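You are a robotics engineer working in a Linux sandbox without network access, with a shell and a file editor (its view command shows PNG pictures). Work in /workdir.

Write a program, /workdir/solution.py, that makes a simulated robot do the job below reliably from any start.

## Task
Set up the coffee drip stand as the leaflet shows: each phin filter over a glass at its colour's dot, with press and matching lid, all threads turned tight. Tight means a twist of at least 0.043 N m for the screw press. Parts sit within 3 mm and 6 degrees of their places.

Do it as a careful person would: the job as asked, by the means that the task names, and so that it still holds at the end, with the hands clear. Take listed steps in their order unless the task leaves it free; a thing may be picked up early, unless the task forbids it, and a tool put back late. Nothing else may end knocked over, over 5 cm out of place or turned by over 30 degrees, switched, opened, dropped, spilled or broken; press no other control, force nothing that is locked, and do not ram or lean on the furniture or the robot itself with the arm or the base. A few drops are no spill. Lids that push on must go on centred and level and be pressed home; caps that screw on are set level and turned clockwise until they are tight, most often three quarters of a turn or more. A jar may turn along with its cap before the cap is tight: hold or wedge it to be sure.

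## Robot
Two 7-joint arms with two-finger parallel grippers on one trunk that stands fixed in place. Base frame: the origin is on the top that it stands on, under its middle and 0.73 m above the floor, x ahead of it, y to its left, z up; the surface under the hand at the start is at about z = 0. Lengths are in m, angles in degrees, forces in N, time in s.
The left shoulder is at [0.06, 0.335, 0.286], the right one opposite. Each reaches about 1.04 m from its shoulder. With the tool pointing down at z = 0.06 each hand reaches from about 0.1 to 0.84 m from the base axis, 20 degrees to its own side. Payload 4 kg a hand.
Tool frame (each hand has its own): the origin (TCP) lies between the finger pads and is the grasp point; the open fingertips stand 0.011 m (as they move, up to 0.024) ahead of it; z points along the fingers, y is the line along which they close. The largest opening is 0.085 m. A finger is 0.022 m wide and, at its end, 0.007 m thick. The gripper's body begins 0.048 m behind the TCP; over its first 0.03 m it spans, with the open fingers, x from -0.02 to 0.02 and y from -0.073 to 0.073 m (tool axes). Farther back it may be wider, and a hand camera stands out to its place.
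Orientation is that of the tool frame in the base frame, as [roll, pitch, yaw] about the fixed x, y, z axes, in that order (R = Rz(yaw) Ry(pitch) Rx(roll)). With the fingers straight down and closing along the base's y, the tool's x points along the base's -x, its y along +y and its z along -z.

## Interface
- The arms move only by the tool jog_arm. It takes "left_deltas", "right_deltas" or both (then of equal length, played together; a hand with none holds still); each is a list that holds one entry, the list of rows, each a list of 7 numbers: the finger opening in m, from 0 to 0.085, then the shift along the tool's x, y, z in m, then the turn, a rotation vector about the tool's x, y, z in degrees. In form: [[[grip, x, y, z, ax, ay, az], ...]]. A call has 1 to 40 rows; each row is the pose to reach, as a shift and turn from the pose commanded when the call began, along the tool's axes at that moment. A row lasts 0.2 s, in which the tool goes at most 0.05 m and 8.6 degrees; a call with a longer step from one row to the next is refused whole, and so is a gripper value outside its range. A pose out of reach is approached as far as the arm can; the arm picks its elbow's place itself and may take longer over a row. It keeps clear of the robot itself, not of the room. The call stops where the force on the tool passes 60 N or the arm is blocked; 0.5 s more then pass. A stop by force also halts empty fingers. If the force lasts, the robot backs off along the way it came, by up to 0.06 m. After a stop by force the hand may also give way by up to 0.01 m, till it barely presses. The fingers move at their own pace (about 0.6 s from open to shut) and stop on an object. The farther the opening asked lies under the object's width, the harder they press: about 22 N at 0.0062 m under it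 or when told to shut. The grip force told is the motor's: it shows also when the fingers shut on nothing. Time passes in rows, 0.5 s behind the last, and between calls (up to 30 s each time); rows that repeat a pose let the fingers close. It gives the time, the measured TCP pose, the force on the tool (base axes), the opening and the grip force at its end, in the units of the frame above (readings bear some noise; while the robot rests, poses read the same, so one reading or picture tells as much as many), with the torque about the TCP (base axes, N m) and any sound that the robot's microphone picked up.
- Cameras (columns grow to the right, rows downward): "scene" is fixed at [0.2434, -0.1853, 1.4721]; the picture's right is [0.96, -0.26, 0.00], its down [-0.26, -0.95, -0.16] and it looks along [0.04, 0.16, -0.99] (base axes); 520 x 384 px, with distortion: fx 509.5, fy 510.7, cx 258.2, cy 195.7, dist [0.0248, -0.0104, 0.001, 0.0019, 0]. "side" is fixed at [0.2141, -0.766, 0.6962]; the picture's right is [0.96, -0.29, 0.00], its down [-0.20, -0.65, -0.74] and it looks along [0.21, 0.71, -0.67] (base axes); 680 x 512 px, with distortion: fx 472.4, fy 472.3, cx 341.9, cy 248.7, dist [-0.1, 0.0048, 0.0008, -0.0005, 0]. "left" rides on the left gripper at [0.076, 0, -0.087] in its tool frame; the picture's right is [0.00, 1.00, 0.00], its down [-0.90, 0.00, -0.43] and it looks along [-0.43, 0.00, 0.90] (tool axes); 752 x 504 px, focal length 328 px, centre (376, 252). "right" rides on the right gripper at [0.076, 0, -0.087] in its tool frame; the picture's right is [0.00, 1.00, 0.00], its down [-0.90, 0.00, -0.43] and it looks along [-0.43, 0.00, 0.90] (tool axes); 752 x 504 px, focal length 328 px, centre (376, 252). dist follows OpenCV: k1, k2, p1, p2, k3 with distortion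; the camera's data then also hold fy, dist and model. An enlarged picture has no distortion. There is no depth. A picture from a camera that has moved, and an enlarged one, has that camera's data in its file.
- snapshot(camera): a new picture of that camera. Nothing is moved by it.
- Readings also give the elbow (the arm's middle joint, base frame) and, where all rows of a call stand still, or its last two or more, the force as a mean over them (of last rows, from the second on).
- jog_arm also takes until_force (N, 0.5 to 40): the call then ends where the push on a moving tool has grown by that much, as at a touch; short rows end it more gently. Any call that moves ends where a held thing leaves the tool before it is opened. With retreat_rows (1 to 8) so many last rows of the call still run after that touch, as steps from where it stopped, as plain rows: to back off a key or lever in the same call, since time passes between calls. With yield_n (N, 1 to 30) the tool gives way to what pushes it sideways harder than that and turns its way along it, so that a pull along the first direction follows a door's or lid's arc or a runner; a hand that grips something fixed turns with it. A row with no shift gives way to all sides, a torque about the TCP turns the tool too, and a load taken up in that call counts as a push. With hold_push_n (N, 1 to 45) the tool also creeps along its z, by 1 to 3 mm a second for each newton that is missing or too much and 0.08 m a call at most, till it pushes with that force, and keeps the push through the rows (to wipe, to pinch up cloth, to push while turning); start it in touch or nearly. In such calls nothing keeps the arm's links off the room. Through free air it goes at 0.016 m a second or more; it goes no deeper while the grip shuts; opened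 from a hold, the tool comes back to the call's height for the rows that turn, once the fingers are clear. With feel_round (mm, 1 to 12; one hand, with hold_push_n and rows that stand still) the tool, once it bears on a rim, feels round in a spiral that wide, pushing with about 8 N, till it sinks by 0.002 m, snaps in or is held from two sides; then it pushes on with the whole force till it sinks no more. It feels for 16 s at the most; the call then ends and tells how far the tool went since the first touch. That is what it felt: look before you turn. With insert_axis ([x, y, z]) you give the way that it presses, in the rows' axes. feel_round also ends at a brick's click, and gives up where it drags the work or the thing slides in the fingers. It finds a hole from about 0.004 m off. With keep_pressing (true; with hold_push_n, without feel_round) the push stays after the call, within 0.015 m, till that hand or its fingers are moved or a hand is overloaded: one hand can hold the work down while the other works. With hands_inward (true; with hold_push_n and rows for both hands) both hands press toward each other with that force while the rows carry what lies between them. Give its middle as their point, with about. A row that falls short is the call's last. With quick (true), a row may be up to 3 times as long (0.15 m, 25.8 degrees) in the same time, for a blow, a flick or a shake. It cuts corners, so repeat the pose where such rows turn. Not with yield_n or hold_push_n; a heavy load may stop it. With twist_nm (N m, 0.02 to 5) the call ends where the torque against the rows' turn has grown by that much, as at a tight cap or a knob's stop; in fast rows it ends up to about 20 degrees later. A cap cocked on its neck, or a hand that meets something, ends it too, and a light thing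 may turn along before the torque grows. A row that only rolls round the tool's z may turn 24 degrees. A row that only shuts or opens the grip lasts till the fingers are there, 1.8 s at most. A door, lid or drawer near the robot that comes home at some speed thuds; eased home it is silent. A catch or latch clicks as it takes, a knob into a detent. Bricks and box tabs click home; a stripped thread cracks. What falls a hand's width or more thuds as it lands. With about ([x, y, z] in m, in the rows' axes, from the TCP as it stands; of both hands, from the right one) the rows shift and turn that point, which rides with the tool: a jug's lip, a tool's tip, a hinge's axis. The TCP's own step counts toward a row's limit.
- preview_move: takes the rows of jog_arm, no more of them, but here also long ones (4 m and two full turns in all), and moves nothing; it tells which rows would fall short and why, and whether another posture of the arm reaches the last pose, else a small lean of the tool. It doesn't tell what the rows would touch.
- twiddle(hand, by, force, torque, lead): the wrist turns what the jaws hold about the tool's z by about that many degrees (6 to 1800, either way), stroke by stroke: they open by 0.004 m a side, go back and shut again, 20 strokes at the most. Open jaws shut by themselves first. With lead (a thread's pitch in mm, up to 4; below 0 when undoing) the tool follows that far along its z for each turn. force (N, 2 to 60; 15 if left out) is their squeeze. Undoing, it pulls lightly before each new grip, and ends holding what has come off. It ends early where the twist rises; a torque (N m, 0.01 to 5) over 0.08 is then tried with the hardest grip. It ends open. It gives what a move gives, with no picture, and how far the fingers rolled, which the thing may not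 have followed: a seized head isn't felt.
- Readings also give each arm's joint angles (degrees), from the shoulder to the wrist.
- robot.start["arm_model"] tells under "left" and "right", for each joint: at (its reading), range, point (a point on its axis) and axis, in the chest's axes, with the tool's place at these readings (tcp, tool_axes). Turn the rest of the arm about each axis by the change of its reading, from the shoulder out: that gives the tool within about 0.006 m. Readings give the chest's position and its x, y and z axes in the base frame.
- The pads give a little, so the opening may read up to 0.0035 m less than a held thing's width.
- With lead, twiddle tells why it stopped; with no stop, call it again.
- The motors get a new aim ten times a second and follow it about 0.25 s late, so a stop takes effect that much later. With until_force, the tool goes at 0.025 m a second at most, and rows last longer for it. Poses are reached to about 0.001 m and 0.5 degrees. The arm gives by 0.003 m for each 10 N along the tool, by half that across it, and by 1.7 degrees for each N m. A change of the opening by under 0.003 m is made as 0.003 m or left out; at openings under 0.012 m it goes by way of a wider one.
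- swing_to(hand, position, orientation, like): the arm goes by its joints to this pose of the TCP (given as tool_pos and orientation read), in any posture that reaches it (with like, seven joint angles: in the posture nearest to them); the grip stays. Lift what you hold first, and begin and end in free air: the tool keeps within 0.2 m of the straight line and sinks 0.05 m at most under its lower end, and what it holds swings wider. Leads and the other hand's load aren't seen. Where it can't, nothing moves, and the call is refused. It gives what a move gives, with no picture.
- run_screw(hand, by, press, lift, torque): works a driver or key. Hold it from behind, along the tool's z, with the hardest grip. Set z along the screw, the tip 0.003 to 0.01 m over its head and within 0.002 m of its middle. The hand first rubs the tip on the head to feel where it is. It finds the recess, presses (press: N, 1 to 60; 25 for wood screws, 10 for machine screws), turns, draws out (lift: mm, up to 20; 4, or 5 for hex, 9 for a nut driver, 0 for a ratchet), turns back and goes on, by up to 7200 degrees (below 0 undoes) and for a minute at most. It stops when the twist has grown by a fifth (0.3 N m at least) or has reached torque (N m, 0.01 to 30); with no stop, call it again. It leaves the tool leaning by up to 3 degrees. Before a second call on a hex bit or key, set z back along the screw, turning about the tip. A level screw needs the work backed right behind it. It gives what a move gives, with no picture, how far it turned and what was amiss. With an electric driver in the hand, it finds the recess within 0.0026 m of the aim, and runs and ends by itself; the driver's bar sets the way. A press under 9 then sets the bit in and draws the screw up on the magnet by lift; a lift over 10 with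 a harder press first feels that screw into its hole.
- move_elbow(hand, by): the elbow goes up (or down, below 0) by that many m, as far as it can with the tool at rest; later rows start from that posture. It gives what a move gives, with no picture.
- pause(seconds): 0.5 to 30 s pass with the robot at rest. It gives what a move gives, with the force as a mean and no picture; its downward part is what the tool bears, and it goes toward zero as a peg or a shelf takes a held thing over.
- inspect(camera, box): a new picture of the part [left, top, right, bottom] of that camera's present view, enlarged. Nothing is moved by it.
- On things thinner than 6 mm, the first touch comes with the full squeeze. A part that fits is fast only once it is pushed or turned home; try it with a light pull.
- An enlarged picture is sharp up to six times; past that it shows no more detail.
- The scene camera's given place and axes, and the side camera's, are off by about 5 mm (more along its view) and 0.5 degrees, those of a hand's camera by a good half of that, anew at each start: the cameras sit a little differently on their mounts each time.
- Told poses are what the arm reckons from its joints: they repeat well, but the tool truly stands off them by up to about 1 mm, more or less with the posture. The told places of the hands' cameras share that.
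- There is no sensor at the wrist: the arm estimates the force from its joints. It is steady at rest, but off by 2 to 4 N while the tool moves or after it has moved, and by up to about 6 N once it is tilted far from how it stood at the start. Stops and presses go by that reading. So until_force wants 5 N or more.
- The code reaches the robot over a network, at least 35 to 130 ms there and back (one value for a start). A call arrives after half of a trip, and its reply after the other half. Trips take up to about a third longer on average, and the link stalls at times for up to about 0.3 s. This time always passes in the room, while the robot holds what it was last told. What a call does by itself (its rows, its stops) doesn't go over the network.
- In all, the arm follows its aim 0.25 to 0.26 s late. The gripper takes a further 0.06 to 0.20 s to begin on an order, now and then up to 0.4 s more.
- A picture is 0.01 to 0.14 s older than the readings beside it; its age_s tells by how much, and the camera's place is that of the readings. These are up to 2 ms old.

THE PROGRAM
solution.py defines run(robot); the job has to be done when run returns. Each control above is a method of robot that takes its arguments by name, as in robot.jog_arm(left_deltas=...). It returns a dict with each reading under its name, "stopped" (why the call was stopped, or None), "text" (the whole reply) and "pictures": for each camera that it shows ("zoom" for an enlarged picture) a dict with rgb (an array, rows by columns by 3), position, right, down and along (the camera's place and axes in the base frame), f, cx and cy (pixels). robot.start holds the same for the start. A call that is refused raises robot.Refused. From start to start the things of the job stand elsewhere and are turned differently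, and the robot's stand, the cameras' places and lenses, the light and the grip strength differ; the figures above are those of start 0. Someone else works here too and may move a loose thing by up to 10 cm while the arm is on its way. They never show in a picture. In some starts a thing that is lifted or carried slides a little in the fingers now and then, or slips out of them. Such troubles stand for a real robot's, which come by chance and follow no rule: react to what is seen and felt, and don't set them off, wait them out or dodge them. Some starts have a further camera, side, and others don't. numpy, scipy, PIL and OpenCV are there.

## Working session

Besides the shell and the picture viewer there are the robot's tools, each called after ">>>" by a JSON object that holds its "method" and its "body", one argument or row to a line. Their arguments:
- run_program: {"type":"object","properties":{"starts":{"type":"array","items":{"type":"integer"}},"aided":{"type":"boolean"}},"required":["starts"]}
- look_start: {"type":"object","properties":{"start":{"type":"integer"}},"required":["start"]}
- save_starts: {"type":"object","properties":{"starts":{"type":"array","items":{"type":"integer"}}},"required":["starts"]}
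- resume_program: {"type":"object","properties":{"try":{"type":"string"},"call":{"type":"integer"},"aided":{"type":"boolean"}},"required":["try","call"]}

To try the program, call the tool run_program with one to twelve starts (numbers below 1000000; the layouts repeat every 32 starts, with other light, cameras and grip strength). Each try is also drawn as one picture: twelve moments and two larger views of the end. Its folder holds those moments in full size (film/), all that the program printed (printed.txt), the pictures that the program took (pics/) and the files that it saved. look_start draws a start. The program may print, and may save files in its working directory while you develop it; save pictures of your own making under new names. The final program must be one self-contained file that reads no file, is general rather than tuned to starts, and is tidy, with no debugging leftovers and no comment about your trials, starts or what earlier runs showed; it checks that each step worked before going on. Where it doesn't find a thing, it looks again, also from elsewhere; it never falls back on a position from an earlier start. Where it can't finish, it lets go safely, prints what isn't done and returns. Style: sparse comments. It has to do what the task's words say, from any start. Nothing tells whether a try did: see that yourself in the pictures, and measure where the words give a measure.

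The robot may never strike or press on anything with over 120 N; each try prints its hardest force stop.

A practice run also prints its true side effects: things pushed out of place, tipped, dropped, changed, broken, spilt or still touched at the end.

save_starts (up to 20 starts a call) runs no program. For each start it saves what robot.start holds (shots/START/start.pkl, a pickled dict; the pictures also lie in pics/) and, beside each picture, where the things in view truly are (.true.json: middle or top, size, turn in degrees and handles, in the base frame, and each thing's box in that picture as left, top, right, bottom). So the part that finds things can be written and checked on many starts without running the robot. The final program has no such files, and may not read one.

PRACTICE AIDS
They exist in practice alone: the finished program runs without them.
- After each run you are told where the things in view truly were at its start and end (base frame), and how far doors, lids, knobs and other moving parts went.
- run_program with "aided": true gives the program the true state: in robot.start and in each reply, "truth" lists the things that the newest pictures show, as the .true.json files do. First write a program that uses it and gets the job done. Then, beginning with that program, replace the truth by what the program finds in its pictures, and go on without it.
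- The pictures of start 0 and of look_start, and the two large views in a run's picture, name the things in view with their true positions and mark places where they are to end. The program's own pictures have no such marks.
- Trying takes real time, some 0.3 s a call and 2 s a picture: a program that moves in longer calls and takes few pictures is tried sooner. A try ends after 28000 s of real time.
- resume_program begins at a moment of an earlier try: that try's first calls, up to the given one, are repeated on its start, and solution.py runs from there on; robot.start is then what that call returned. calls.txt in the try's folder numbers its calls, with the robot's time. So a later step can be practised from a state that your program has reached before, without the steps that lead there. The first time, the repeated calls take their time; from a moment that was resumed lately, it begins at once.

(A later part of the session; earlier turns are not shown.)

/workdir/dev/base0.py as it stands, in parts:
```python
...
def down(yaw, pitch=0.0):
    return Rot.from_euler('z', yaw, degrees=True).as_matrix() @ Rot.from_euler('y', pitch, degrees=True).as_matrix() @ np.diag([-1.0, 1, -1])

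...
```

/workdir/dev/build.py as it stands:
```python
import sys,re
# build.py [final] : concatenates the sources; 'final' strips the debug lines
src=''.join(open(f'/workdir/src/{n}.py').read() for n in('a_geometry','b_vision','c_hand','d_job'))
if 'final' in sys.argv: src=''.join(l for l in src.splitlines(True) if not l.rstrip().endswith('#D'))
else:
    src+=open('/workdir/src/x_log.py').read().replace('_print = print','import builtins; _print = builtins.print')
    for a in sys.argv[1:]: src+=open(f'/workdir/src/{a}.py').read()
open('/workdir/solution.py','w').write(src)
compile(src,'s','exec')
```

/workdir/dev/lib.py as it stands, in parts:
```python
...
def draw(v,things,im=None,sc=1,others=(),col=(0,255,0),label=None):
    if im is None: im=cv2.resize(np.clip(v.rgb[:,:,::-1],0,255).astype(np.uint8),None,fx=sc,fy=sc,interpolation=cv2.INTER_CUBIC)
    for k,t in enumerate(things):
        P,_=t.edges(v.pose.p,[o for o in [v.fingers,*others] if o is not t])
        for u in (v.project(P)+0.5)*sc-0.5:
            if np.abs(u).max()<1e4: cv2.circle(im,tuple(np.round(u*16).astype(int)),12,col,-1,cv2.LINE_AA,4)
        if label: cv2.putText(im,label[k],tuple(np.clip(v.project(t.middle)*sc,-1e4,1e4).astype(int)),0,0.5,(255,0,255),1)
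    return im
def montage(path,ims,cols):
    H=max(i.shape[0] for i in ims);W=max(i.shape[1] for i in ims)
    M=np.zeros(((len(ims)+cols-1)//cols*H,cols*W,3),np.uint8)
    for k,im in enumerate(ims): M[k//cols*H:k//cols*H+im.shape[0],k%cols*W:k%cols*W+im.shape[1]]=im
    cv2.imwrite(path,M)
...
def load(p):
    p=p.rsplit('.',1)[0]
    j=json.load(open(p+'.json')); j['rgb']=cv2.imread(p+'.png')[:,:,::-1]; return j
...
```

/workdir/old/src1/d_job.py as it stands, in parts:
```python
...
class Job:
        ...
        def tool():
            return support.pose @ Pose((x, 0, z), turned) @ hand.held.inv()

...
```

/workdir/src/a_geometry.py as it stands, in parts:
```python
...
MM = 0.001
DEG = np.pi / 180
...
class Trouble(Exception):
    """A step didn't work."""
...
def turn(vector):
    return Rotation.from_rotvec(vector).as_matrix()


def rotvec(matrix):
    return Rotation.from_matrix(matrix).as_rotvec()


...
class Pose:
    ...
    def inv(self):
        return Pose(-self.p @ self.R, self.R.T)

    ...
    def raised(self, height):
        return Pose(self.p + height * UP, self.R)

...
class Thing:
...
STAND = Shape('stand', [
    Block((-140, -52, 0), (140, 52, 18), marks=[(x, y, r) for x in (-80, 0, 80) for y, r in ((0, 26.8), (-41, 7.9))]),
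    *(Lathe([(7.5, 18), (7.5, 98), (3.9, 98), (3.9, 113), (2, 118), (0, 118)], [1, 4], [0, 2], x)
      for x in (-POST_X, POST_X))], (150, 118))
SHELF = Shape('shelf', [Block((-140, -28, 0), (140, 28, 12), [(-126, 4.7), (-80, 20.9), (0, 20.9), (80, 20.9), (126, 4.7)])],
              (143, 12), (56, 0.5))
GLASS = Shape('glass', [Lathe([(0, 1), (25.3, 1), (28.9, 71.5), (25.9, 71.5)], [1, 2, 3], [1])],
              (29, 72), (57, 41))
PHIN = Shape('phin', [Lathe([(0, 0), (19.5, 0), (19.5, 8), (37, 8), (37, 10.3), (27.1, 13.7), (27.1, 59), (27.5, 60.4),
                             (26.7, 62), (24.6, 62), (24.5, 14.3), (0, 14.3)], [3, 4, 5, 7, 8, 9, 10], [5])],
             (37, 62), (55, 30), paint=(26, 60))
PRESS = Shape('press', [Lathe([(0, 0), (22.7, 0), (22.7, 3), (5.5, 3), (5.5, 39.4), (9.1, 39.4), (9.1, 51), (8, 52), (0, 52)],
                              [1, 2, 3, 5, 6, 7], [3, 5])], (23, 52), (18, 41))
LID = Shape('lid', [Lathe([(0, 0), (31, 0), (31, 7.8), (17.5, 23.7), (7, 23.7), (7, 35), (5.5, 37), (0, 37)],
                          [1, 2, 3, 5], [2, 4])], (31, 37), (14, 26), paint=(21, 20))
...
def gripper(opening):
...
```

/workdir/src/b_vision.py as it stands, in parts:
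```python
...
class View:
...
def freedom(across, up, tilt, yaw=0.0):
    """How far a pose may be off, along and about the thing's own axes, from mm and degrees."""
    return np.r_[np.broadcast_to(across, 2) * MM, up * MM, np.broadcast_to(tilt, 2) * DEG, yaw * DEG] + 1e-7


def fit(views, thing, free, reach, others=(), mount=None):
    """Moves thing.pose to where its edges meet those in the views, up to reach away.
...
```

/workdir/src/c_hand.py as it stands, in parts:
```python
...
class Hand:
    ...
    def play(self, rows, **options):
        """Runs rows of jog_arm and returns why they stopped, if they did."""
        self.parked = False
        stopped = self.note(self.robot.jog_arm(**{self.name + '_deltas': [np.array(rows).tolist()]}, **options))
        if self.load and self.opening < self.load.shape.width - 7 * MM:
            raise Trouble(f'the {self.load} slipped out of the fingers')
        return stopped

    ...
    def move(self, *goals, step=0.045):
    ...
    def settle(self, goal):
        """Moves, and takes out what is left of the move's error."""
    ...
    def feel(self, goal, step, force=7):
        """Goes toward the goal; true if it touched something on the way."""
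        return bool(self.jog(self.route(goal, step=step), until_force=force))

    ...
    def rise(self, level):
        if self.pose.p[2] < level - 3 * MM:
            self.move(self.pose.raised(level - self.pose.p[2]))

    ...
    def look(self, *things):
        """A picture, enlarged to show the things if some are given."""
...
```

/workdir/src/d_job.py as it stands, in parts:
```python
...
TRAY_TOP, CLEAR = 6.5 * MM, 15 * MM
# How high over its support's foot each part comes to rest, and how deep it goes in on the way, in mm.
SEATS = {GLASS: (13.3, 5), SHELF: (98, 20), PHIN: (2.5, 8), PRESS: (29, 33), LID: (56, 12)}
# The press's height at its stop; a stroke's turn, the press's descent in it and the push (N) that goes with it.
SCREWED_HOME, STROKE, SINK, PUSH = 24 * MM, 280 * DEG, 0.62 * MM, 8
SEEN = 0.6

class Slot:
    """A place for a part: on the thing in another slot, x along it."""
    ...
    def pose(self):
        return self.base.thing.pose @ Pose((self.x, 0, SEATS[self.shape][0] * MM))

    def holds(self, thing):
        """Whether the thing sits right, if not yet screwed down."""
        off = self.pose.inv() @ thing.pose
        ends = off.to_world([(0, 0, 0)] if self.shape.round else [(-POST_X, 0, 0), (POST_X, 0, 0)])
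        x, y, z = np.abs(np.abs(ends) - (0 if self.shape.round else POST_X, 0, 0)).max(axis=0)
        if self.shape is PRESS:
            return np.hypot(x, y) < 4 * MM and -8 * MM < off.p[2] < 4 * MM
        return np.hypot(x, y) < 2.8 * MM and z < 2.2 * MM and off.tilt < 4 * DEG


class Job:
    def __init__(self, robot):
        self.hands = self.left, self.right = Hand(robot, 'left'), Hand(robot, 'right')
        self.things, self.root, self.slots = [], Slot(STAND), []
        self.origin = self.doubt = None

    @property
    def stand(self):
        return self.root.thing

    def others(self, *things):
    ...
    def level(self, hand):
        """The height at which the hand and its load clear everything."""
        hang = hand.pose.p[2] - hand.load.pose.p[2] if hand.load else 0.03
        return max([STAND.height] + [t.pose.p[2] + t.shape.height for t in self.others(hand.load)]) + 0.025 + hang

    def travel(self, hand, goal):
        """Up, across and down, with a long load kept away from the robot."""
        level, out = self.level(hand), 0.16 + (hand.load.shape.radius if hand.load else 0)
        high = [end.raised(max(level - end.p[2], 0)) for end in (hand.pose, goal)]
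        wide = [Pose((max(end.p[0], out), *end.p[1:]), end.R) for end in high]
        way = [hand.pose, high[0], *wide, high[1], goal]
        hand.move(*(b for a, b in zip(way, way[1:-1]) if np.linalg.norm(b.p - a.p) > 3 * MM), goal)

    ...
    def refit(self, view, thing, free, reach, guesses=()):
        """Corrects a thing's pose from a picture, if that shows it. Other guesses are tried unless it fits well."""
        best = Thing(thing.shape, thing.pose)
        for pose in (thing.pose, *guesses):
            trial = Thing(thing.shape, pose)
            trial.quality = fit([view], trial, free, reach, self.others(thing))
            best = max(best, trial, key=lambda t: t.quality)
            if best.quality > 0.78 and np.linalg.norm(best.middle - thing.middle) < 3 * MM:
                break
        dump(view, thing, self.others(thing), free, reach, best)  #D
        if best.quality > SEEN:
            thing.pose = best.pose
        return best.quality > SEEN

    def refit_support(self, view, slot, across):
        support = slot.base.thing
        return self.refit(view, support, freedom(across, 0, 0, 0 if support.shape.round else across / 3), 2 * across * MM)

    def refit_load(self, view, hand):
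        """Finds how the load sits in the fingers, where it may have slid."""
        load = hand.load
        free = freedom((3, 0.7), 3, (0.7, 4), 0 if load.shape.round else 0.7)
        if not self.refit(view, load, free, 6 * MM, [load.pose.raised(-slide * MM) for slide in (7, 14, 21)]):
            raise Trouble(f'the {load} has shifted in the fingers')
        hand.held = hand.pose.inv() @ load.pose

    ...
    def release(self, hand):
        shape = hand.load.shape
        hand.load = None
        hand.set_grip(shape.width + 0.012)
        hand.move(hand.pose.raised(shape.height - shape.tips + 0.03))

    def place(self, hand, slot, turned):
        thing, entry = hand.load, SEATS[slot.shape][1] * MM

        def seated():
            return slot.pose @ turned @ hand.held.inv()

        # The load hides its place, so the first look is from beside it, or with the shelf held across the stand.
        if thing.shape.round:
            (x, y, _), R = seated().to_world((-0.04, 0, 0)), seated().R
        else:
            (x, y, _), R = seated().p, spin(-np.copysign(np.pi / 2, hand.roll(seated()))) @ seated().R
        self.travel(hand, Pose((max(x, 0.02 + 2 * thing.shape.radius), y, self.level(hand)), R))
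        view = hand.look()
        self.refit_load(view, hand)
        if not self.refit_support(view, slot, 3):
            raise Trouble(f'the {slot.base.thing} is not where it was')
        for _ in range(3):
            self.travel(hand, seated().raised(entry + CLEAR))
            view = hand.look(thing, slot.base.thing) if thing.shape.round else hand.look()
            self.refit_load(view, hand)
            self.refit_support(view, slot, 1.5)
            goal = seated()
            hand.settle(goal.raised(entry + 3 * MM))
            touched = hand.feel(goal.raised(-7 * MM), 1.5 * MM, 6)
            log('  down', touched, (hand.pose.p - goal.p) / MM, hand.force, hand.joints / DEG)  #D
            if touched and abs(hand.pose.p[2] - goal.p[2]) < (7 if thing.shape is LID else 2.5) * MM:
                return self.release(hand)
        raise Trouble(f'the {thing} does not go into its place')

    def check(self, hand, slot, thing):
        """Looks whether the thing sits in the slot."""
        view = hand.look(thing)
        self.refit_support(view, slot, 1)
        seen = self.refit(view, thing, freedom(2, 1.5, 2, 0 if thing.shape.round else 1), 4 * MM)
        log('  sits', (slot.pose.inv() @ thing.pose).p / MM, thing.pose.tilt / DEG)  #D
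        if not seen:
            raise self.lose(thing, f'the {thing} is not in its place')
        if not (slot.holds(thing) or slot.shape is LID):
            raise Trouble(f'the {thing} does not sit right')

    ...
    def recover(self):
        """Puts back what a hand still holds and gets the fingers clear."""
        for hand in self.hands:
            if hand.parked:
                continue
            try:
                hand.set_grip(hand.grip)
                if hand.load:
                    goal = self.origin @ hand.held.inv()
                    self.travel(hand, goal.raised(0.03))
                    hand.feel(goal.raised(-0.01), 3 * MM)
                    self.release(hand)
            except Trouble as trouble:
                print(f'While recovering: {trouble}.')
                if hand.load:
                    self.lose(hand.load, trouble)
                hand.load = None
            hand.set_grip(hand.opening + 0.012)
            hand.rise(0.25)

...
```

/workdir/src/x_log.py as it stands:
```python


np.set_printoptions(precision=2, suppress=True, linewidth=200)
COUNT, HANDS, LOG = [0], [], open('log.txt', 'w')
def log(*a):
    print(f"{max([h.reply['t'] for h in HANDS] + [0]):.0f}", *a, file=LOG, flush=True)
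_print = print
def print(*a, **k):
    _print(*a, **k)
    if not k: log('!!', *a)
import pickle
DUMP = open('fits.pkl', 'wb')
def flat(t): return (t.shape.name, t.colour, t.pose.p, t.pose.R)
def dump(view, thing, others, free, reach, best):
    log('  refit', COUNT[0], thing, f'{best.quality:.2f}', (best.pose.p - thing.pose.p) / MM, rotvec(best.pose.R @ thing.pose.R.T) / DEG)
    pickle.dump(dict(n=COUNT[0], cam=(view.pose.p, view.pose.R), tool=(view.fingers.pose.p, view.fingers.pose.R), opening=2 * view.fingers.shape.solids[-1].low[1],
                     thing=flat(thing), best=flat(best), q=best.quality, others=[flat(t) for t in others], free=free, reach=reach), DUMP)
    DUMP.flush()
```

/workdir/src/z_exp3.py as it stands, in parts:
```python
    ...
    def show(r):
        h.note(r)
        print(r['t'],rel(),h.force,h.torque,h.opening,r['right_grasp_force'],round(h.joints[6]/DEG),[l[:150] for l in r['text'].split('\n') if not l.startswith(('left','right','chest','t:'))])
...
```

```bash
cd /workdir; sed -n '/= shelf/,/= phin at the gold/p' runs/017_start1/log.txt | cut -c1-170; echo; sed -n '/= press at the gold/,/= press at the blue/p' runs/017_start1/log.txt | cut -c1-170;  sed -n '/= lid at the gold/,/= lid at the blue/p' runs/017_start1/log.txt | cut -c1-170
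```

```text
157 ===== shelf
157 plan shelf ['0.8 right 8', '1.6 right 15']
161   refit 32 shelf 0.90 [-0.36 -0.49  0.24] [-2.51 -0.35  0.17]
166   refit 33 shelf 0.90 [0.02 0.18 0.4 ] [-0.06  0.13  0.03]
168   shut 0.056 [-0.35  0.13  0.29] [ 17.   32.   26.5 135.  -28.3  27.   35.3]
171   refit 34 shelf 0.93 [-0.21  0.94  0.07] [-0.01  0.07  0.12]
171   refit 34 stand 0.74 [ 0.34  0.02 -0.  ] [ 0.   -0.    0.21]
175   refit 35 shelf 0.95 [ 1.12  0.02 -0.05] [-0.08 -0.04 -0.04]
175   refit 35 stand 0.20 [-0.51  0.41  0.  ] [-0.    0.   -0.06]
181   down True [-0.32  0.41 -1.5 ] [0.3 2.5 2.1] [69.8 39.7 10.7 85.8 -7.4 63.4  9. ]
182   refit 36 stand 0.72 [-0.14  0.92  0.01] [-0.    0.   -0.04]
182   refit 36 shelf 0.92 [-0.19  0.31 -0.48] [-0.17 -0.46  0.02]
182   sits [ 0.41 -0.25 -1.98] 0.07146802511963636
182 !! Trouble with the shelf: the shelf does not sit right.
186 ===== shelf
186 plan shelf ['0.7 left 0', '1.4 left 8']
196   refit 37 shelf 0.95 [-0.51 -0.57  0.5 ] [ 0.35 -0.41  0.13]
199   refit 38 shelf 0.95 [-0.16  0.02  0.47] [-0.13 -0.06 -0.02]
200   shut 0.056 [ 0.48  0.16 -0.05] [ 12.5  24.7 -45.4 125.6  28.5  39.9  36.1]
204   refit 39 shelf 0.90 [-0.14  0.76 -0.34] [-0.14 -0.01  0.02]
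204   refit 39 stand 0.81 [-1.47 -1.03  0.  ] [ 0.  -0.   0.2]
207   refit 40 shelf 0.88 [-0.5   0.14  0.07] [-0.08 -0.25 -0.01]
207   refit 40 stand 0.34 [ 0.63  0.   -0.  ] [ 0. -0.  0.]
214   down True [-0.26 -0.13 -1.18] [ 1.3 -1.1  1.1] [ 12.9  25.2 -44.8 124.6  27.1  40.9  37.8]
216   refit 41 stand 0.74 [ 0.38  0.04 -0.  ] [-0.    0.   -0.09]
216   refit 41 shelf 0.92 [ 0.15  0.02 -0.4 ] [-0.13 -0.77  0.08]
216   sits [ 0.31 -0.47 -1.58] 0.40053953116599067
216 ===== phin at the gold dot

286 ===== press at the gold dot
286 plan press ['0.7 right 0', '1.9 right 8']
294   refit 57 press 0.67 [-0.99 -0.42  0.82] [-0.01  0.73  0.  ]
298   refit 58 press 0.82 [ 0.72 -0.03  1.55] [-0.09 -0.37 -0.  ]
300   shut 0.0176 [-0.92 -0.18  0.03] [  8.9  21.7  -9.9 138.6   9.9  20.6 -12.3]
303   refit 59 press 0.76 [0.22 0.35 1.81] [-1.1   0.03 -0.  ]
303   refit 59 gold phin 0.87 [ 1.12  0.79 -0.  ] [ 0. -0.  0.]
304   refit 60 press 0.79 [ 0.35 -0.02 -0.71] [ 0.46 -0.46  0.  ]
304   refit 60 gold phin 0.85 [ 0.15  0.16 -0.  ] [-0. -0. -0.]
314   down True [-0.2   0.05 -1.  ] [-0.1  0.1  1.3] [ 46.6  43.2 -33.7  70.5  22.7  72.9 -13.1]
315   refit 61 gold phin 0.82 [-0.49  0.34 -0.  ] [-0. -0.  0.]
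315   refit 61 press 0.67 [-0.4   0.62 -0.09] [ 0.66 -0.11  0.  ]
315   sits [ 0.11 -0.3  -1.1 ] 0.707552911954392
320   refit 62 gold phin 0.81 [ 0.27 -0.65 -0.  ] [ 0. -0.  0.]
320   refit 62 press 0.69 [-0.34  0.14 -0.62] [ 0.14  0.51 -0.  ]
320 screw right 4.376741524031797
334   stroke 4.5 8.1 0.018 [0.6 1.3 0.7] [ 35.5  54.7 -67.1  69.7  48.8  84.1 108.8] [-0.08 -0.44  0.01] [-0.4   0.2   0.19]
344   stroke 4.6 8.5 0.0176 [-0.3  0.7 -1.1] [ 34.6  57.4 -72.3  69.7  53.2  86.8 106.4] [0.25 0.04 0.69] [-0.3   0.2   0.09]
355   stroke 4.3 5.9 0.0176 [ 0.2 -1.8 -0.2] [ 34.9  56.5 -70.7  69.8  52.   85.7 107.1] [-0.19  0.06 -0.03] [-0.4  -0.1  -0.01]
366   stroke 4.7 7.1 0.018 [0.8 1.4 0.2] [ 34.8  57.5 -72.2  69.8  53.5  86.7 106.2] [ 0.78 -0.15  2.15] [-0.1   0.1   0.09]
377   stroke 4.9 8.0 0.0176 [ 2.2 -0.2  0.1] [ 35.1  56.6 -70.3  69.4  51.8  86.  107.3] [-1.01 -0.32  0.03] [-0.1   0.2   0.09]
388   stroke 4.9 6.1 0.0176 [1.  0.7 0.9] [ 34.9  57.5 -72.   69.7  53.4  86.7 106.5] [ 0.2  -0.09  1.11] [ 0.    0.1  -0.11]
398   stroke 5.5 7.9 0.018 [0.2 0.1 0.4] [ 35.   56.7 -70.6  70.   52.1  85.6 106.9] [0.31 0.4  0.29] [-0.3   0.   -0.01]
409   stroke 5.6 9.3 0.0176 [ 0.5  0.9 -0.1] [ 34.6  57.6 -72.2  70.2  53.6  86.2 106.2] [-0.03 -0.31  0.77] [-0.3  -0.1  -0.01]
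410   refit 63 gold phin 0.74 [ 0.36  0.59 -0.  ] [ 0. -0.  0.]
410   refit 63 press 0.67 [-0.38  0.25 -0.64] [ 0.28  0.62 -0.  ]
410 screw right -0.6038730136398406
424   stroke 5.3 8.3 0.0173 [0.3 0.3 0.8] [ 34.7  57.6 -72.1  69.7  53.4  86.5 106.7] [-0.62 -0.56  0.44] [-0.3   0.1  -0.12]
435   stroke 5.4 8.4 0.0173 [1.1 0.5 0.2] [ 34.7  57.6 -72.1  69.7  53.2  86.5 106.9] [ 0.16 -0.1   0.14] [-0.3   0.3  -0.42]
445   stroke 5.4 7.2 0.0173 [0.6 1.  0.3] [ 34.8  57.5 -72.   69.9  53.4  86.2 106.6] [0.21 0.04 1.24] [-0.3   0.   -0.22]
446 ===== press at the red dot
446 plan press ['10.6 left 30', '4.2 right 22']
452   refit 64 press 0.60 [ 0.61 -0.92  1.45] [-0.16  0.45  0.  ]
452 !! Trouble with the press at the red dot: the press is no longer there.
455 ===== press at the red dot
460 survey right 0.26 -0.2560706324944842 ['gold lid 0.95 [411 484   9] 1', 'blue lid 0.87 [304 484   8] 1', 'red lid 0.77 [196 484   8] 0', 'press 0.75 [ 206 -256    6] 
460 plan press ['10.7 left 30', '3.0 right 15']
466   refit 67 press 0.61 [-0.43 -0.54 -0.16] [-0.3  -0.55 -0.01]
471   refit 68 press 0.67 [1.12 0.87 2.28] [ 0.24 -0.17  0.  ]
472   shut 0.018 [-0.77 -0.29 -0.22] [  2.9  26.8 -31.8 141.4  24.5  32.6 -26.3]
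476   refit 69 press 0.71 [-0.37 -0.36  0.71] [-0.6  0.4  0. ]
476   refit 69 red phin 0.89 [ 1.99  2.53 -0.  ] [ 0. -0.  0.]
477   refit 70 press 0.77 [0.72 1.36 1.34] [-0.73 -0.33 -0.01]
477   refit 70 red phin 0.78 [-0.17  0.17 -0.  ] [-0.  0. -0.]
484   down True [ 0.52  0.52 -1.01] [ 1.6 -1.5  0.8] [ 40.4  48.2 -49.   71.7  30.1  88.1 -21.3]
486   refit 71 red phin 0.73 [ 0.94 -0.09 -0.  ] [-0. -0.  0.]
486   refit 71 press 0.76 [ 0.44 -0.48  0.21] [ 0.31 -0.11  0.  ]
486   sits [ 0.1  -0.01 -0.79] 0.2876845747388668
490   refit 72 red phin 0.79 [-0.56 -1.69 -0.  ] [ 0. -0.  0.]
490   refit 72 press 0.72 [-0.19  0.15 -0.42] [ 0.25  0.23 -0.  ]
490 screw right 4.583422488469341
504   stroke 4.5 9.0 0.0173 [ 0.5  0.5 -0.1] [ 25.   55.4 -82.3  87.3  54.8  85.5  95.7] [ 1.07  0.38 -0.18] [0.2  0.2  0.11]
514   stroke 4.3 8.0 0.018 [ 0.3  0.6 -0.3] [ 24.6  57.9 -85.4  87.3  57.6  87.7  94.2] [-0.98 -0.44  0.9 ] [0.1  0.2  0.01]
524   stroke 4.2 7.6 0.018 [-0.4 -0.3 -0.6] [ 24.6  57.9 -85.6  87.8  57.8  87.4  93.9] [0.25 0.01 1.18] [ 0.   -0.1   0.01]
534   stroke 4.2 8.0 0.0176 [-0.2 -0.5  0.2] [ 24.7  57.9 -85.4  87.6  57.7  87.4  93.9] [-0.27  0.43  0.66] [0.   0.   0.01]
548   stroke 4.2 9.1 0.0176 [ 0.6 -0.1  0.1] [ 24.1  58.1 -85.6  87.8  57.5  86.9  94.5] [-0.64  0.04  0.74] [-0.5   0.3  -0.19]
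558   stroke 4.0 6.7 0.018 [0.6 0.4 0.2] [ 24.3  55.9 -82.6  87.9  55.2  84.6  96. ] [-0.36 -0.6   0.32] [-0.4   0.2  -0.19]
567   stroke 4.3 6.6 0.0176 [ 0.4 -0.9  0.6] [ 24.5  58.1 -85.4  87.9  57.6  87.1  94.5] [0.89 0.29 0.9 ] [-0.2   0.4  -0.49]
577   stroke 4.7 8.0 0.0176 [-0.5  0.7  0.5] [ 24.7  53.9 -79.3  88.1  53.   82.2  97.7] [-0.52 -0.23  1.38] [-0.3   0.2  -0.29]
578   refit 73 red phin 0.77 [ 0.72  0.8  -0.  ] [ 0. -0.  0.]
578   refit 73 press 0.65 [-0.4   0.14 -0.74] [ 0.12  0.59 -0.  ]
578 screw right -0.49169897660243306
591   stroke 4.8 6.7 0.0176 [-0.3  0.3 -1.1] [ 24.7  55.9 -82.3  87.8  55.4  84.8  95.9] [ 0.69 -0.67 -0.16] [-0.1   0.1  -0.23]
601   stroke 4.9 8.6 0.0176 [0.1 0.  1.1] [ 24.5  56.2 -82.5  87.8  55.5  84.7  95.9] [-0.31  0.09  0.44] [-0.4   0.2  -0.23]
611   stroke 5.0 7.7 0.0176 [ 0.4  1.  -0.1] [ 24.7  56.1 -82.5  87.9  55.7  84.7  95.8] [-0.13  1.16  0.64] [-0.3   0.   -0.33]
612 ===== press at the blue dot
762 ===== lid at the gold dot
762 plan gold lid ['1.0 left 0', '1.5 left 8']
770   refit 81 gold lid 0.92 [-0.14 -1.2   1.17] [-0.7  -0.09 -0.  ]
775   refit 82 gold lid 0.91 [ 0.01 -0.02 -0.2 ] [-0.02 -0.15 -0.  ]
776   shut 0.0137 [-0.6  -0.02 -0.52] [-26.2  32.3  -3.3 117.8   3.8  29.6   5.1]
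780   refit 83 gold lid 0.76 [-0.2   0.08 -0.29] [-0.14  0.02 -0.  ]
780   refit 83 gold phin 0.94 [-0.52  0.36 -0.  ] [ 0. -0. -0.]
780   refit 84 gold lid 0.85 [ 0.4  -0.59  0.73] [-0.07 -0.09  0.  ]
780   refit 84 gold phin 0.74 [ 0.21 -0.41 -0.  ] [0. 0. 0.]
787   down True [ 0.54 -0.6  -0.7 ] [ 2.3 -1.6 -0.2] [  3.    7.  -32.4 120.2   5.   54.2   0.7]
789   refit 85 gold phin 0.51 [-0.47  0.56  0.  ] [0. 0. 0.]
789   refit 85 gold lid 0.94 [-0.29  0.55 -0.31] [-0.24 -0.19 -0.  ]
789   sits [-0.15 -0.33 -1.01] 0.26675692327488815
789 ===== lid at the red dot
789 plan red lid ['1.5 left 8', '2.1 left 15']
793   refit 86 red lid 0.92 [ 1.44 -0.34  1.88] [0.19 0.15 0.  ]
797   refit 87 red lid 0.92 [0.12 0.02 0.07] [ 0.08 -0.02  0.  ]
798   shut 0.0137 [-0.64  0.27  0.22] [-39.5  23.4  10.4 141.8  -8.2  22.8  12.1]
802   refit 88 red lid 0.84 [0.59 1.02 0.12] [ 0.4  -0.8   0.01]
802   refit 88 red phin 0.90 [-0.56 -0.24 -0.  ] [ 0. -0. -0.]
804   refit 89 red lid 0.83 [ 0.48 -0.26  0.74] [ 0.02 -0.26  0.  ]
804   refit 89 red phin 0.74 [-0.17 -0.07 -0.  ] [0. 0. 0.]
810   down True [ 0.16 -0.59 -0.65] [ 1.7 -1.3  1.3] [ 16.3  18.  -39.  109.5  11.3  65.   -6. ]
812   refit 90 red phin 0.51 [-0.05  0.13 -0.  ] [0. 0. 0.]
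812   refit 90 red lid 0.95 [-0.01 -0.02 -0.52] [-0.08 -0.33  0.  ]
812   sits [-0.56  0.13 -1.17] 0.23971248352865007
812 ===== lid at the blue dot
```

```bash
cd /workdir; cat >> dev/lib.py <<'E'
SH={s.name:s for s in (STAND,SHELF,GLASS,PHIN,PRESS,LID)}
def unflat(f): return Thing(SH[f[0]],Pose(f[2],f[3]),f[1])
def pics(run): return sorted((f for f in glob.glob(f'/workdir/runs/{run}/pics/*.png') if '/000_' not in f),key=lambda f:int(f.split('/')[-1].split('_')[0]))
def fits(run):
    out=[];f=open(f'/workdir/runs/{run}/fits.pkl','rb');P=pics(run)
    while True:
        try: d=pickle.load(f)
        except EOFError: break
        d['file']=P[d['n']-1]; out.append(d)
    return out
def fview(d):
    v=View(load(d['file']),Pose(),Thing(gripper(d['opening']),Pose(*d['tool']))); v.pose=Pose(*d['cam']); return v
E
cat > dev/show.py <<'E'
from lib import *
# show.py run n... : overlays of the fits made in those pictures (green: result, red: start)
F=fits(sys.argv[1]); ims=[]
for n in map(int,sys.argv[2:]):
    ds=[d for d in F if d['n']==n]
    if not ds: ims.append(cv2.imread(pics(sys.argv[1])[n-1])); continue
    v=fview(ds[0]); im=None
    for d in ds: im=draw(v,[unflat(d['best'])],im,others=[unflat(o) for o in d['others']],label=[f"{n} {d['q']:.2f}"])
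    ims.append(im)
montage('/workdir/v/a.png',ims,2)
E
python3 dev/show.py 017_start10 28 29 30 42
```

```text
(no output)
```

View /workdir/v/a.png

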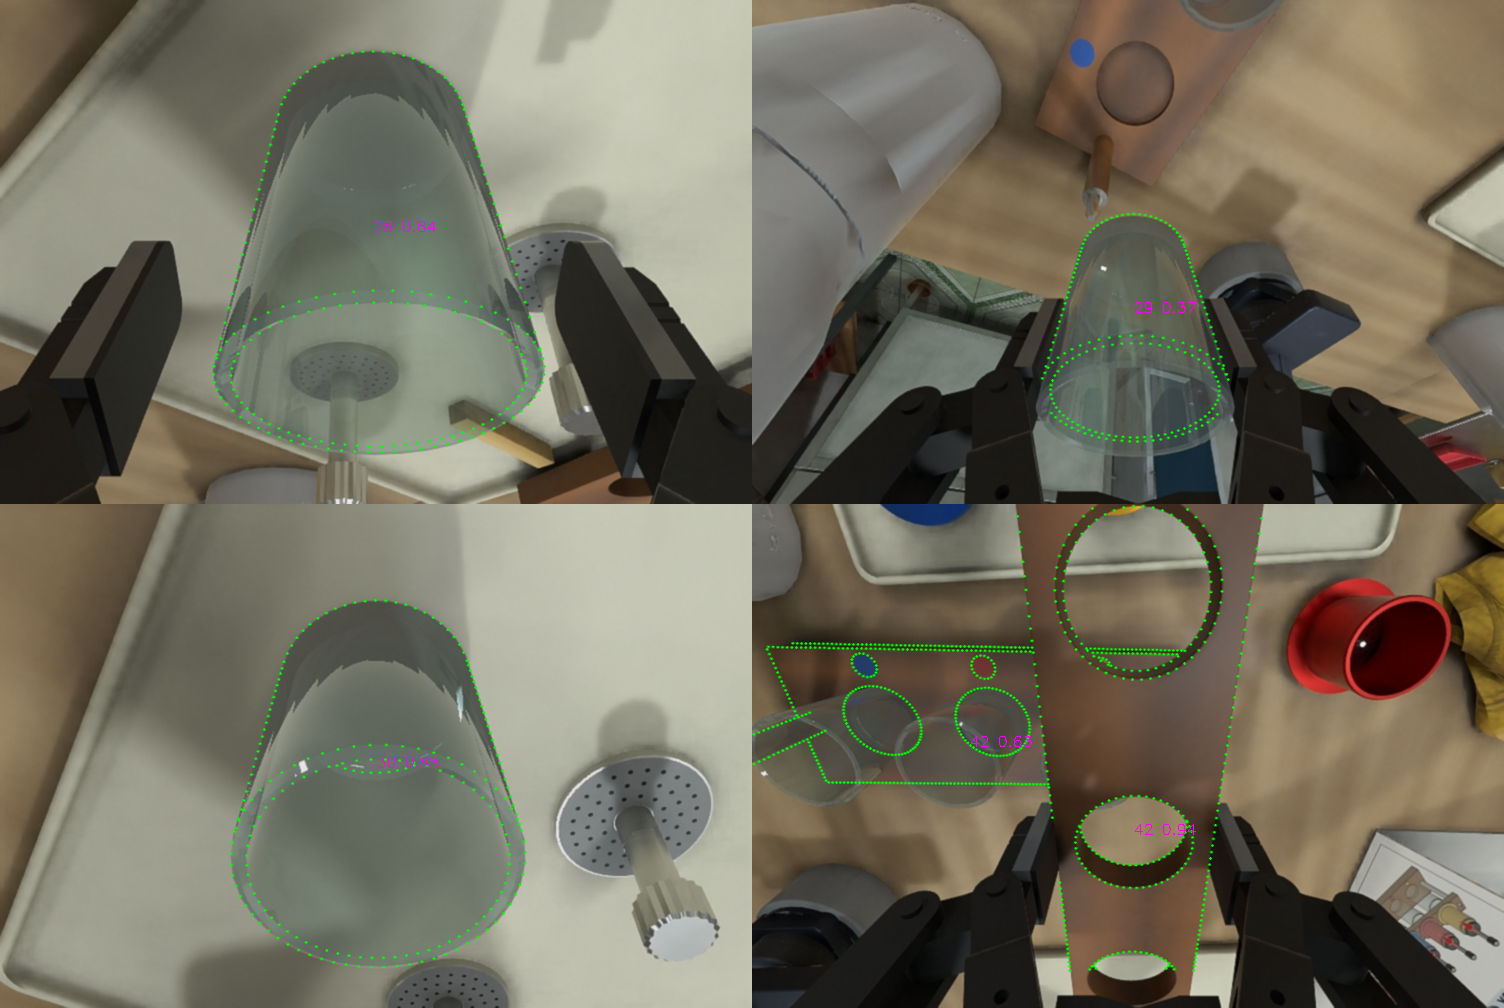

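```bash
cd /workdir; cat > dev/t11.py <<'E'
from lib import *
import collections
rng=np.random.default_rng(0)
S=collections.defaultdict(list)
for run in sys.argv[1:]:
    for d in fits(run):
        v=fview(d); t=unflat(d['thing']); O=[unflat(o) for o in d['others']]; b=unflat(d['best']); fr=d['free']
        kind='load' if abs(fr[1]-0.7*MM)<1e-6 else 'support' if fr[2]<1e-6 else 'free'
        q=[]
        for reach in (1.5,3,6):
            x=Thing(t.shape,t.pose); q.append(fit([v],x,fr,reach*MM,O))
        a=rng.uniform(0,6.28); r=rng.uniform(.012,.04)
        x=Thing(t.shape,Pose(b.pose.p+[r*np.cos(a),r*np.sin(a),0],b.pose.R)); qn=fit([v],x,fr,d['reach'],O)
        if np.linalg.norm(x.middle-b.middle)<3*MM: qn=0
        S[t.shape.name,kind].append(q+[qn])
        if max(q)-q[2]>0.1 or max(q)-q[1]>0.1: print(run,d['n'],t,kind,np.array(q))
for k,v in sorted(S.items()):
    v=np.array(v); print(k,len(v),'min',v[:,:3].min(0),'p10',np.percentile(v[:,:3],10,axis=0),'med',np.median(v[:,:3],0),'neg max',np.sort(v[:,3])[-3:])
E
python3 dev/t11.py 017_start0 017_start1 017_start10 017_start18
```

```text
017_start0 23 stand support [0.63 0.46 0.46]
017_start10 30 glass free [0.23 0.46 0.85]
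('glass', 'free') 41 min [0.23 0.46 0.71] p10 [0.75 0.78 0.78] med [0.86 0.85 0.85] neg max [0.21 0.21 0.24]
('glass', 'load') 27 min [0.36 0.35 0.37] p10 [0.77 0.77 0.77] med [0.82 0.82 0.82] neg max [0.25 0.34 0.36]
('lid', 'free') 27 min [0.91 0.91 0.91] p10 [0.91 0.91 0.91] med [0.95 0.95 0.95] neg max [0.16 0.16 0.2 ]
('lid', 'load') 18 min [0.76 0.76 0.76] p10 [0.77 0.77 0.77] med [0.85 0.85 0.84] neg max [0.18 0.23 0.24]
('phin', 'free') 27 min [0.52 0.8  0.8 ] p10 [0.8  0.81 0.81] med [0.83 0.83 0.83] neg max [0.13 0.14 0.14]
('phin', 'load') 18 min [0.21 0.21 0.19] p10 [0.73 0.73 0.73] med [0.82 0.82 0.82] neg max [0.16 0.18 0.18]
('phin', 'support') 72 min [0.25 0.51 0.5 ] p10 [0.59 0.61 0.6 ] med [0.83 0.83 0.83] neg max [0.22 0.23 0.25]
('press', 'free') 46 min [0.59 0.59 0.6 ] p10 [0.66 0.66 0.66] med [0.72 0.72 0.72] neg max [0.23 0.24 0.26]
('press', 'load') 18 min [0.61 0.7  0.64] p10 [0.72 0.72 0.74] med [0.78 0.78 0.77] neg max [0.3  0.31 0.32]
('shelf', 'free') 24 min [0.89 0.89 0.89] p10 [0.9 0.9 0.9] med [0.93 0.93 0.93] neg max [0.43 0.44 0.44]
('shelf', 'load') 16 min [0.88 0.88 0.88] p10 [0.9 0.9 0.9] med [0.94 0.94 0.94] neg max [0.22 0.4  0.42]
('shelf', 'support') 27 min [0.21 0.21 0.21] p10 [0.53 0.53 0.53] med [0.81 0.81 0.81] neg max [0.39 0.41 0.41]
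('stand', 'support') 63 min [0.2 0.2 0.2] p10 [0.44 0.45 0.45] med [0.72 0.72 0.72] neg max [0.44 0.46 0.48]
```

```bash
cd /workdir; cat > dev/t12.py <<'E'
from lib import *
run=sys.argv[1]; ims=[]
for n in map(int,sys.argv[2:]):
    d=[d for d in fits(run) if d['n']==n][0]
    v=fview(d); t=unflat(d['thing']); O=[unflat(o) for o in d['others']]; tool=Pose(*d['tool'])
    R=[]
    for dz in (-8,0,8,16):
      for dx in (-8,0,8):
        for a in (-20,-10,0,10,20):
            x=Thing(t.shape,tool@Pose((dx*MM,0,dz*MM),turn([0,a*DEG,0]))@tool.inv()@t.pose)
            q=fit([v],x,d['free'],6*MM,O); R.append((q,x,(dx,dz,a)))
    R.sort(key=lambda r:-r[0])
    for q,x,s in R[:6]:
        m=tool.inv()@x.pose@t.pose.inv()@tool; print(n,round(q,2),s,m.p/MM,rotvec(m.R)/DEG)
    im=draw(v,[t],col=(0,0,255)); ims.append(draw(v,[R[0][1]],im))
montage('v/a.png',ims,2)
E
python3 dev/t12.py 017_start10 29; grep -n "refit.*phin.* -[0-9][0-9]\.\|refit.* -[4-9]\.[0-9]*\] \[" runs/017*/log.txt
```

```text
29 0.82 (-8, 0, 0) [-2.29 -1.08 -6.9 ] [-0.01 -1.9   0.01]
29 0.82 (0, -8, 10) [-2.24 -1.08 -6.94] [ 0.01 -1.87  0.03]
29 0.81 (0, -8, 0) [-2.24 -1.08 -6.96] [-0.   -1.92  0.01]
29 0.75 (0, -8, -10) [-2.15 -1.07 -7.01] [ 0.03 -2.09 -0.  ]
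29 0.68 (-8, -8, 0) [-3.8  -0.94 -6.57] [ 0.16  0.09 -0.04]
29 0.66 (-8, 0, 10) [-3.39 -0.51 -6.73] [ 0.77 -0.43 -0.2 ]
runs/017_start18/log.txt:70:222   refit 41 gold phin 0.90 [ -0.5   -0.02 -29.26] [0.18 0.35 0.  ]
```

View /workdir/v/a.png

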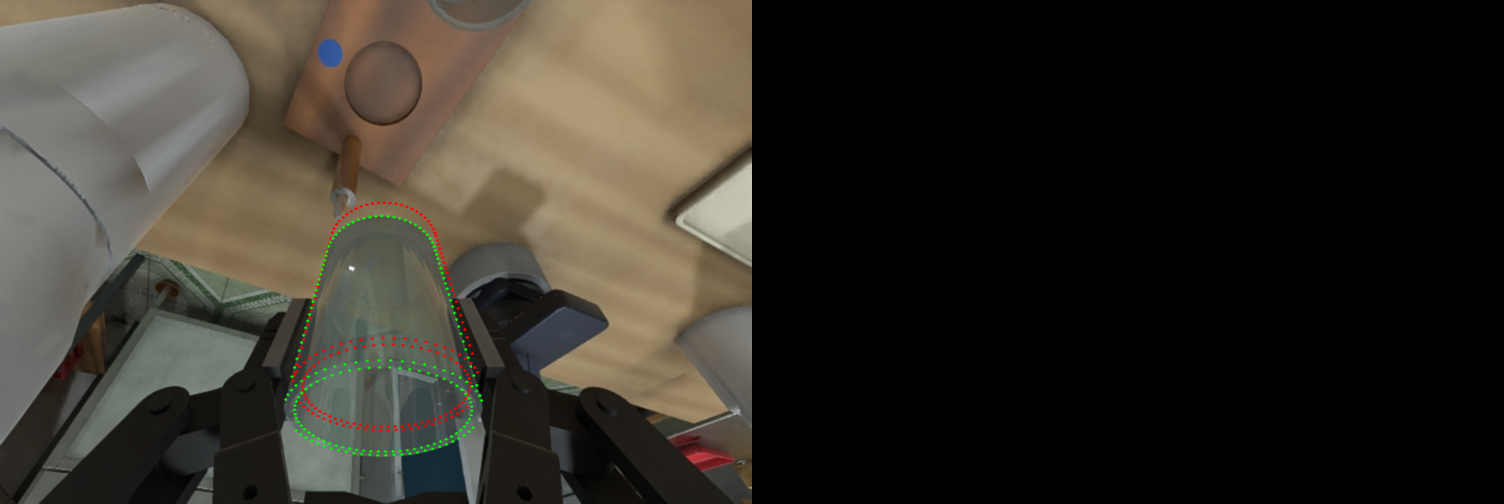

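```bash
cd /workdir; cat > dev/ed.py <<'E'
def sub(p,a,b):
    s=open(p).read(); assert s.count(a)==1,(p,a,s.count(a)); open(p,'w').write(s.replace(a,b))
def between(p,a,b,new):
    s=open(p).read(); i=s.index(a); j=s.index(b,i); open(p,'w').write(s[:i]+new+s[j:])
A,B,C,D=('/workdir/src/'+n+'.py' for n in('a_geometry','b_vision','c_hand','d_job'))
E
python3 - <<'E'
import sys; sys.path.insert(0,'dev')
from ed import *
between(D,"    def holds(self","\n\nclass Job",'''    def holds(self, thing):
        """Whether the thing has gone into its place; a press may be screwed down."""
        off = self.pose.inv() @ thing.pose
        x, y, z = off.p / MM
        level = off.tilt < (4 if self.shape.round else 1.8) * DEG and (self.shape.round or abs(off.R[1, 0]) < 0.03)
        return level and np.hypot(x, y) < 3 and (-9 if self.shape is PRESS else -4.5) < z < 3
''')
sub(D,"SEEN = 0.6","SEEN = 0.52")
sub(D,"PHIN: (2.5, 8), PRESS: (29, 33), LID: (56, 12)","PHIN: (2, 8), PRESS: (29, 33), LID: (56.5, 12)")
sub(D,"+ 0.025 + hang","+ 0.04 + hang")
sub(D,"""    def refit_support(self, view, slot, across):
        support = slot.base.thing
        return self.refit(view, support, freedom(across, 0, 0, 0 if support.shape.round else across / 3), 2 * across * MM)
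""","""    def refit_support(self, view, slot, across):
        return self.refit(view, slot.base.thing, freedom(across, 0, 0, 0 if slot.shape.round else 0.1), 2 * across * MM)
""")
sub(D,"""        if not self.refit(view, load, free, 6 * MM, [load.pose.raised(-slide * MM) for slide in (7, 14, 21)]):
""","""        slid = [load.pose.raised(slide * MM) for slide in (-6, 6, -12, 12, -18, -24, -30)]
        if not self.refit(view, load, free, 6 * MM, slid):
""")
sub(D,"""            if best.quality > 0.78 and np.linalg.norm(best.middle - thing.middle) < 3 * MM:
""","""            if best.quality > 0.7:
""")
between(D,"        for _ in range(3):\n            self.travel(hand, seated()","    def check(",'''        self.travel(hand, Pose((*seated().p[:2], hand.pose.p[2]), seated().R))
        for _ in range(3):
            hover = seated().raised(entry + CLEAR)
            if hand.feel(hover, 5 * MM, 10):
                hand.move(hand.pose.raised(CLEAR))
            view = hand.look(thing, slot.base.thing) if thing.shape.round else hand.look()
            self.refit_load(view, hand)
            self.refit_support(view, slot, 1.5)
            goal = seated()
            hand.settle(goal.raised(entry + 4 * MM))
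            touched = hand.feel(goal.raised(-8 * MM), 1.5 * MM, 6)
            log('  down', touched, (hand.pose.p - goal.p) / MM, hand.force, hand.joints / DEG)  #D
            if touched and hand.pose.p[2] < goal.p[2] + 3 * MM:
                return self.release(hand)
            hand.rise(goal.p[2] + entry + CLEAR)
        raise Trouble(f'the {thing} does not go into its place')

''')
sub(D,"        if not (slot.holds(thing) or slot.shape is LID):","        if not slot.holds(thing):")
sub(D,"hand.feel(goal.raised(-0.01), 3 * MM)","hand.feel(goal.raised(-0.02), 1.5 * MM, 6)")
sub(D,"self.travel(hand, goal.raised(0.03))","self.travel(hand, goal.raised(0.04))")
sub(C,"        if self.load and self.opening < self.load.shape.width - 7 * MM:\n","        if stopped and 'until_force' not in options: log('STOP', stopped, self.opening, self.pose.p, self.reply['text'][-200:] if 0 else self.reply.get('sound'))  #D\n        if self.load and self.opening < self.load.shape.width - 7 * MM:\n")
E
cat > src/z_noscrew.py <<'E'
Job.screw = lambda self, slot: None
SEATS[LID] = (58.5, 12)
_holds = Slot.holds
Slot.holds = lambda self, thing: self.shape is LID or _holds(self, thing)
E
python3 dev/build.py z_noscrew
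```

```text
(no output)
```

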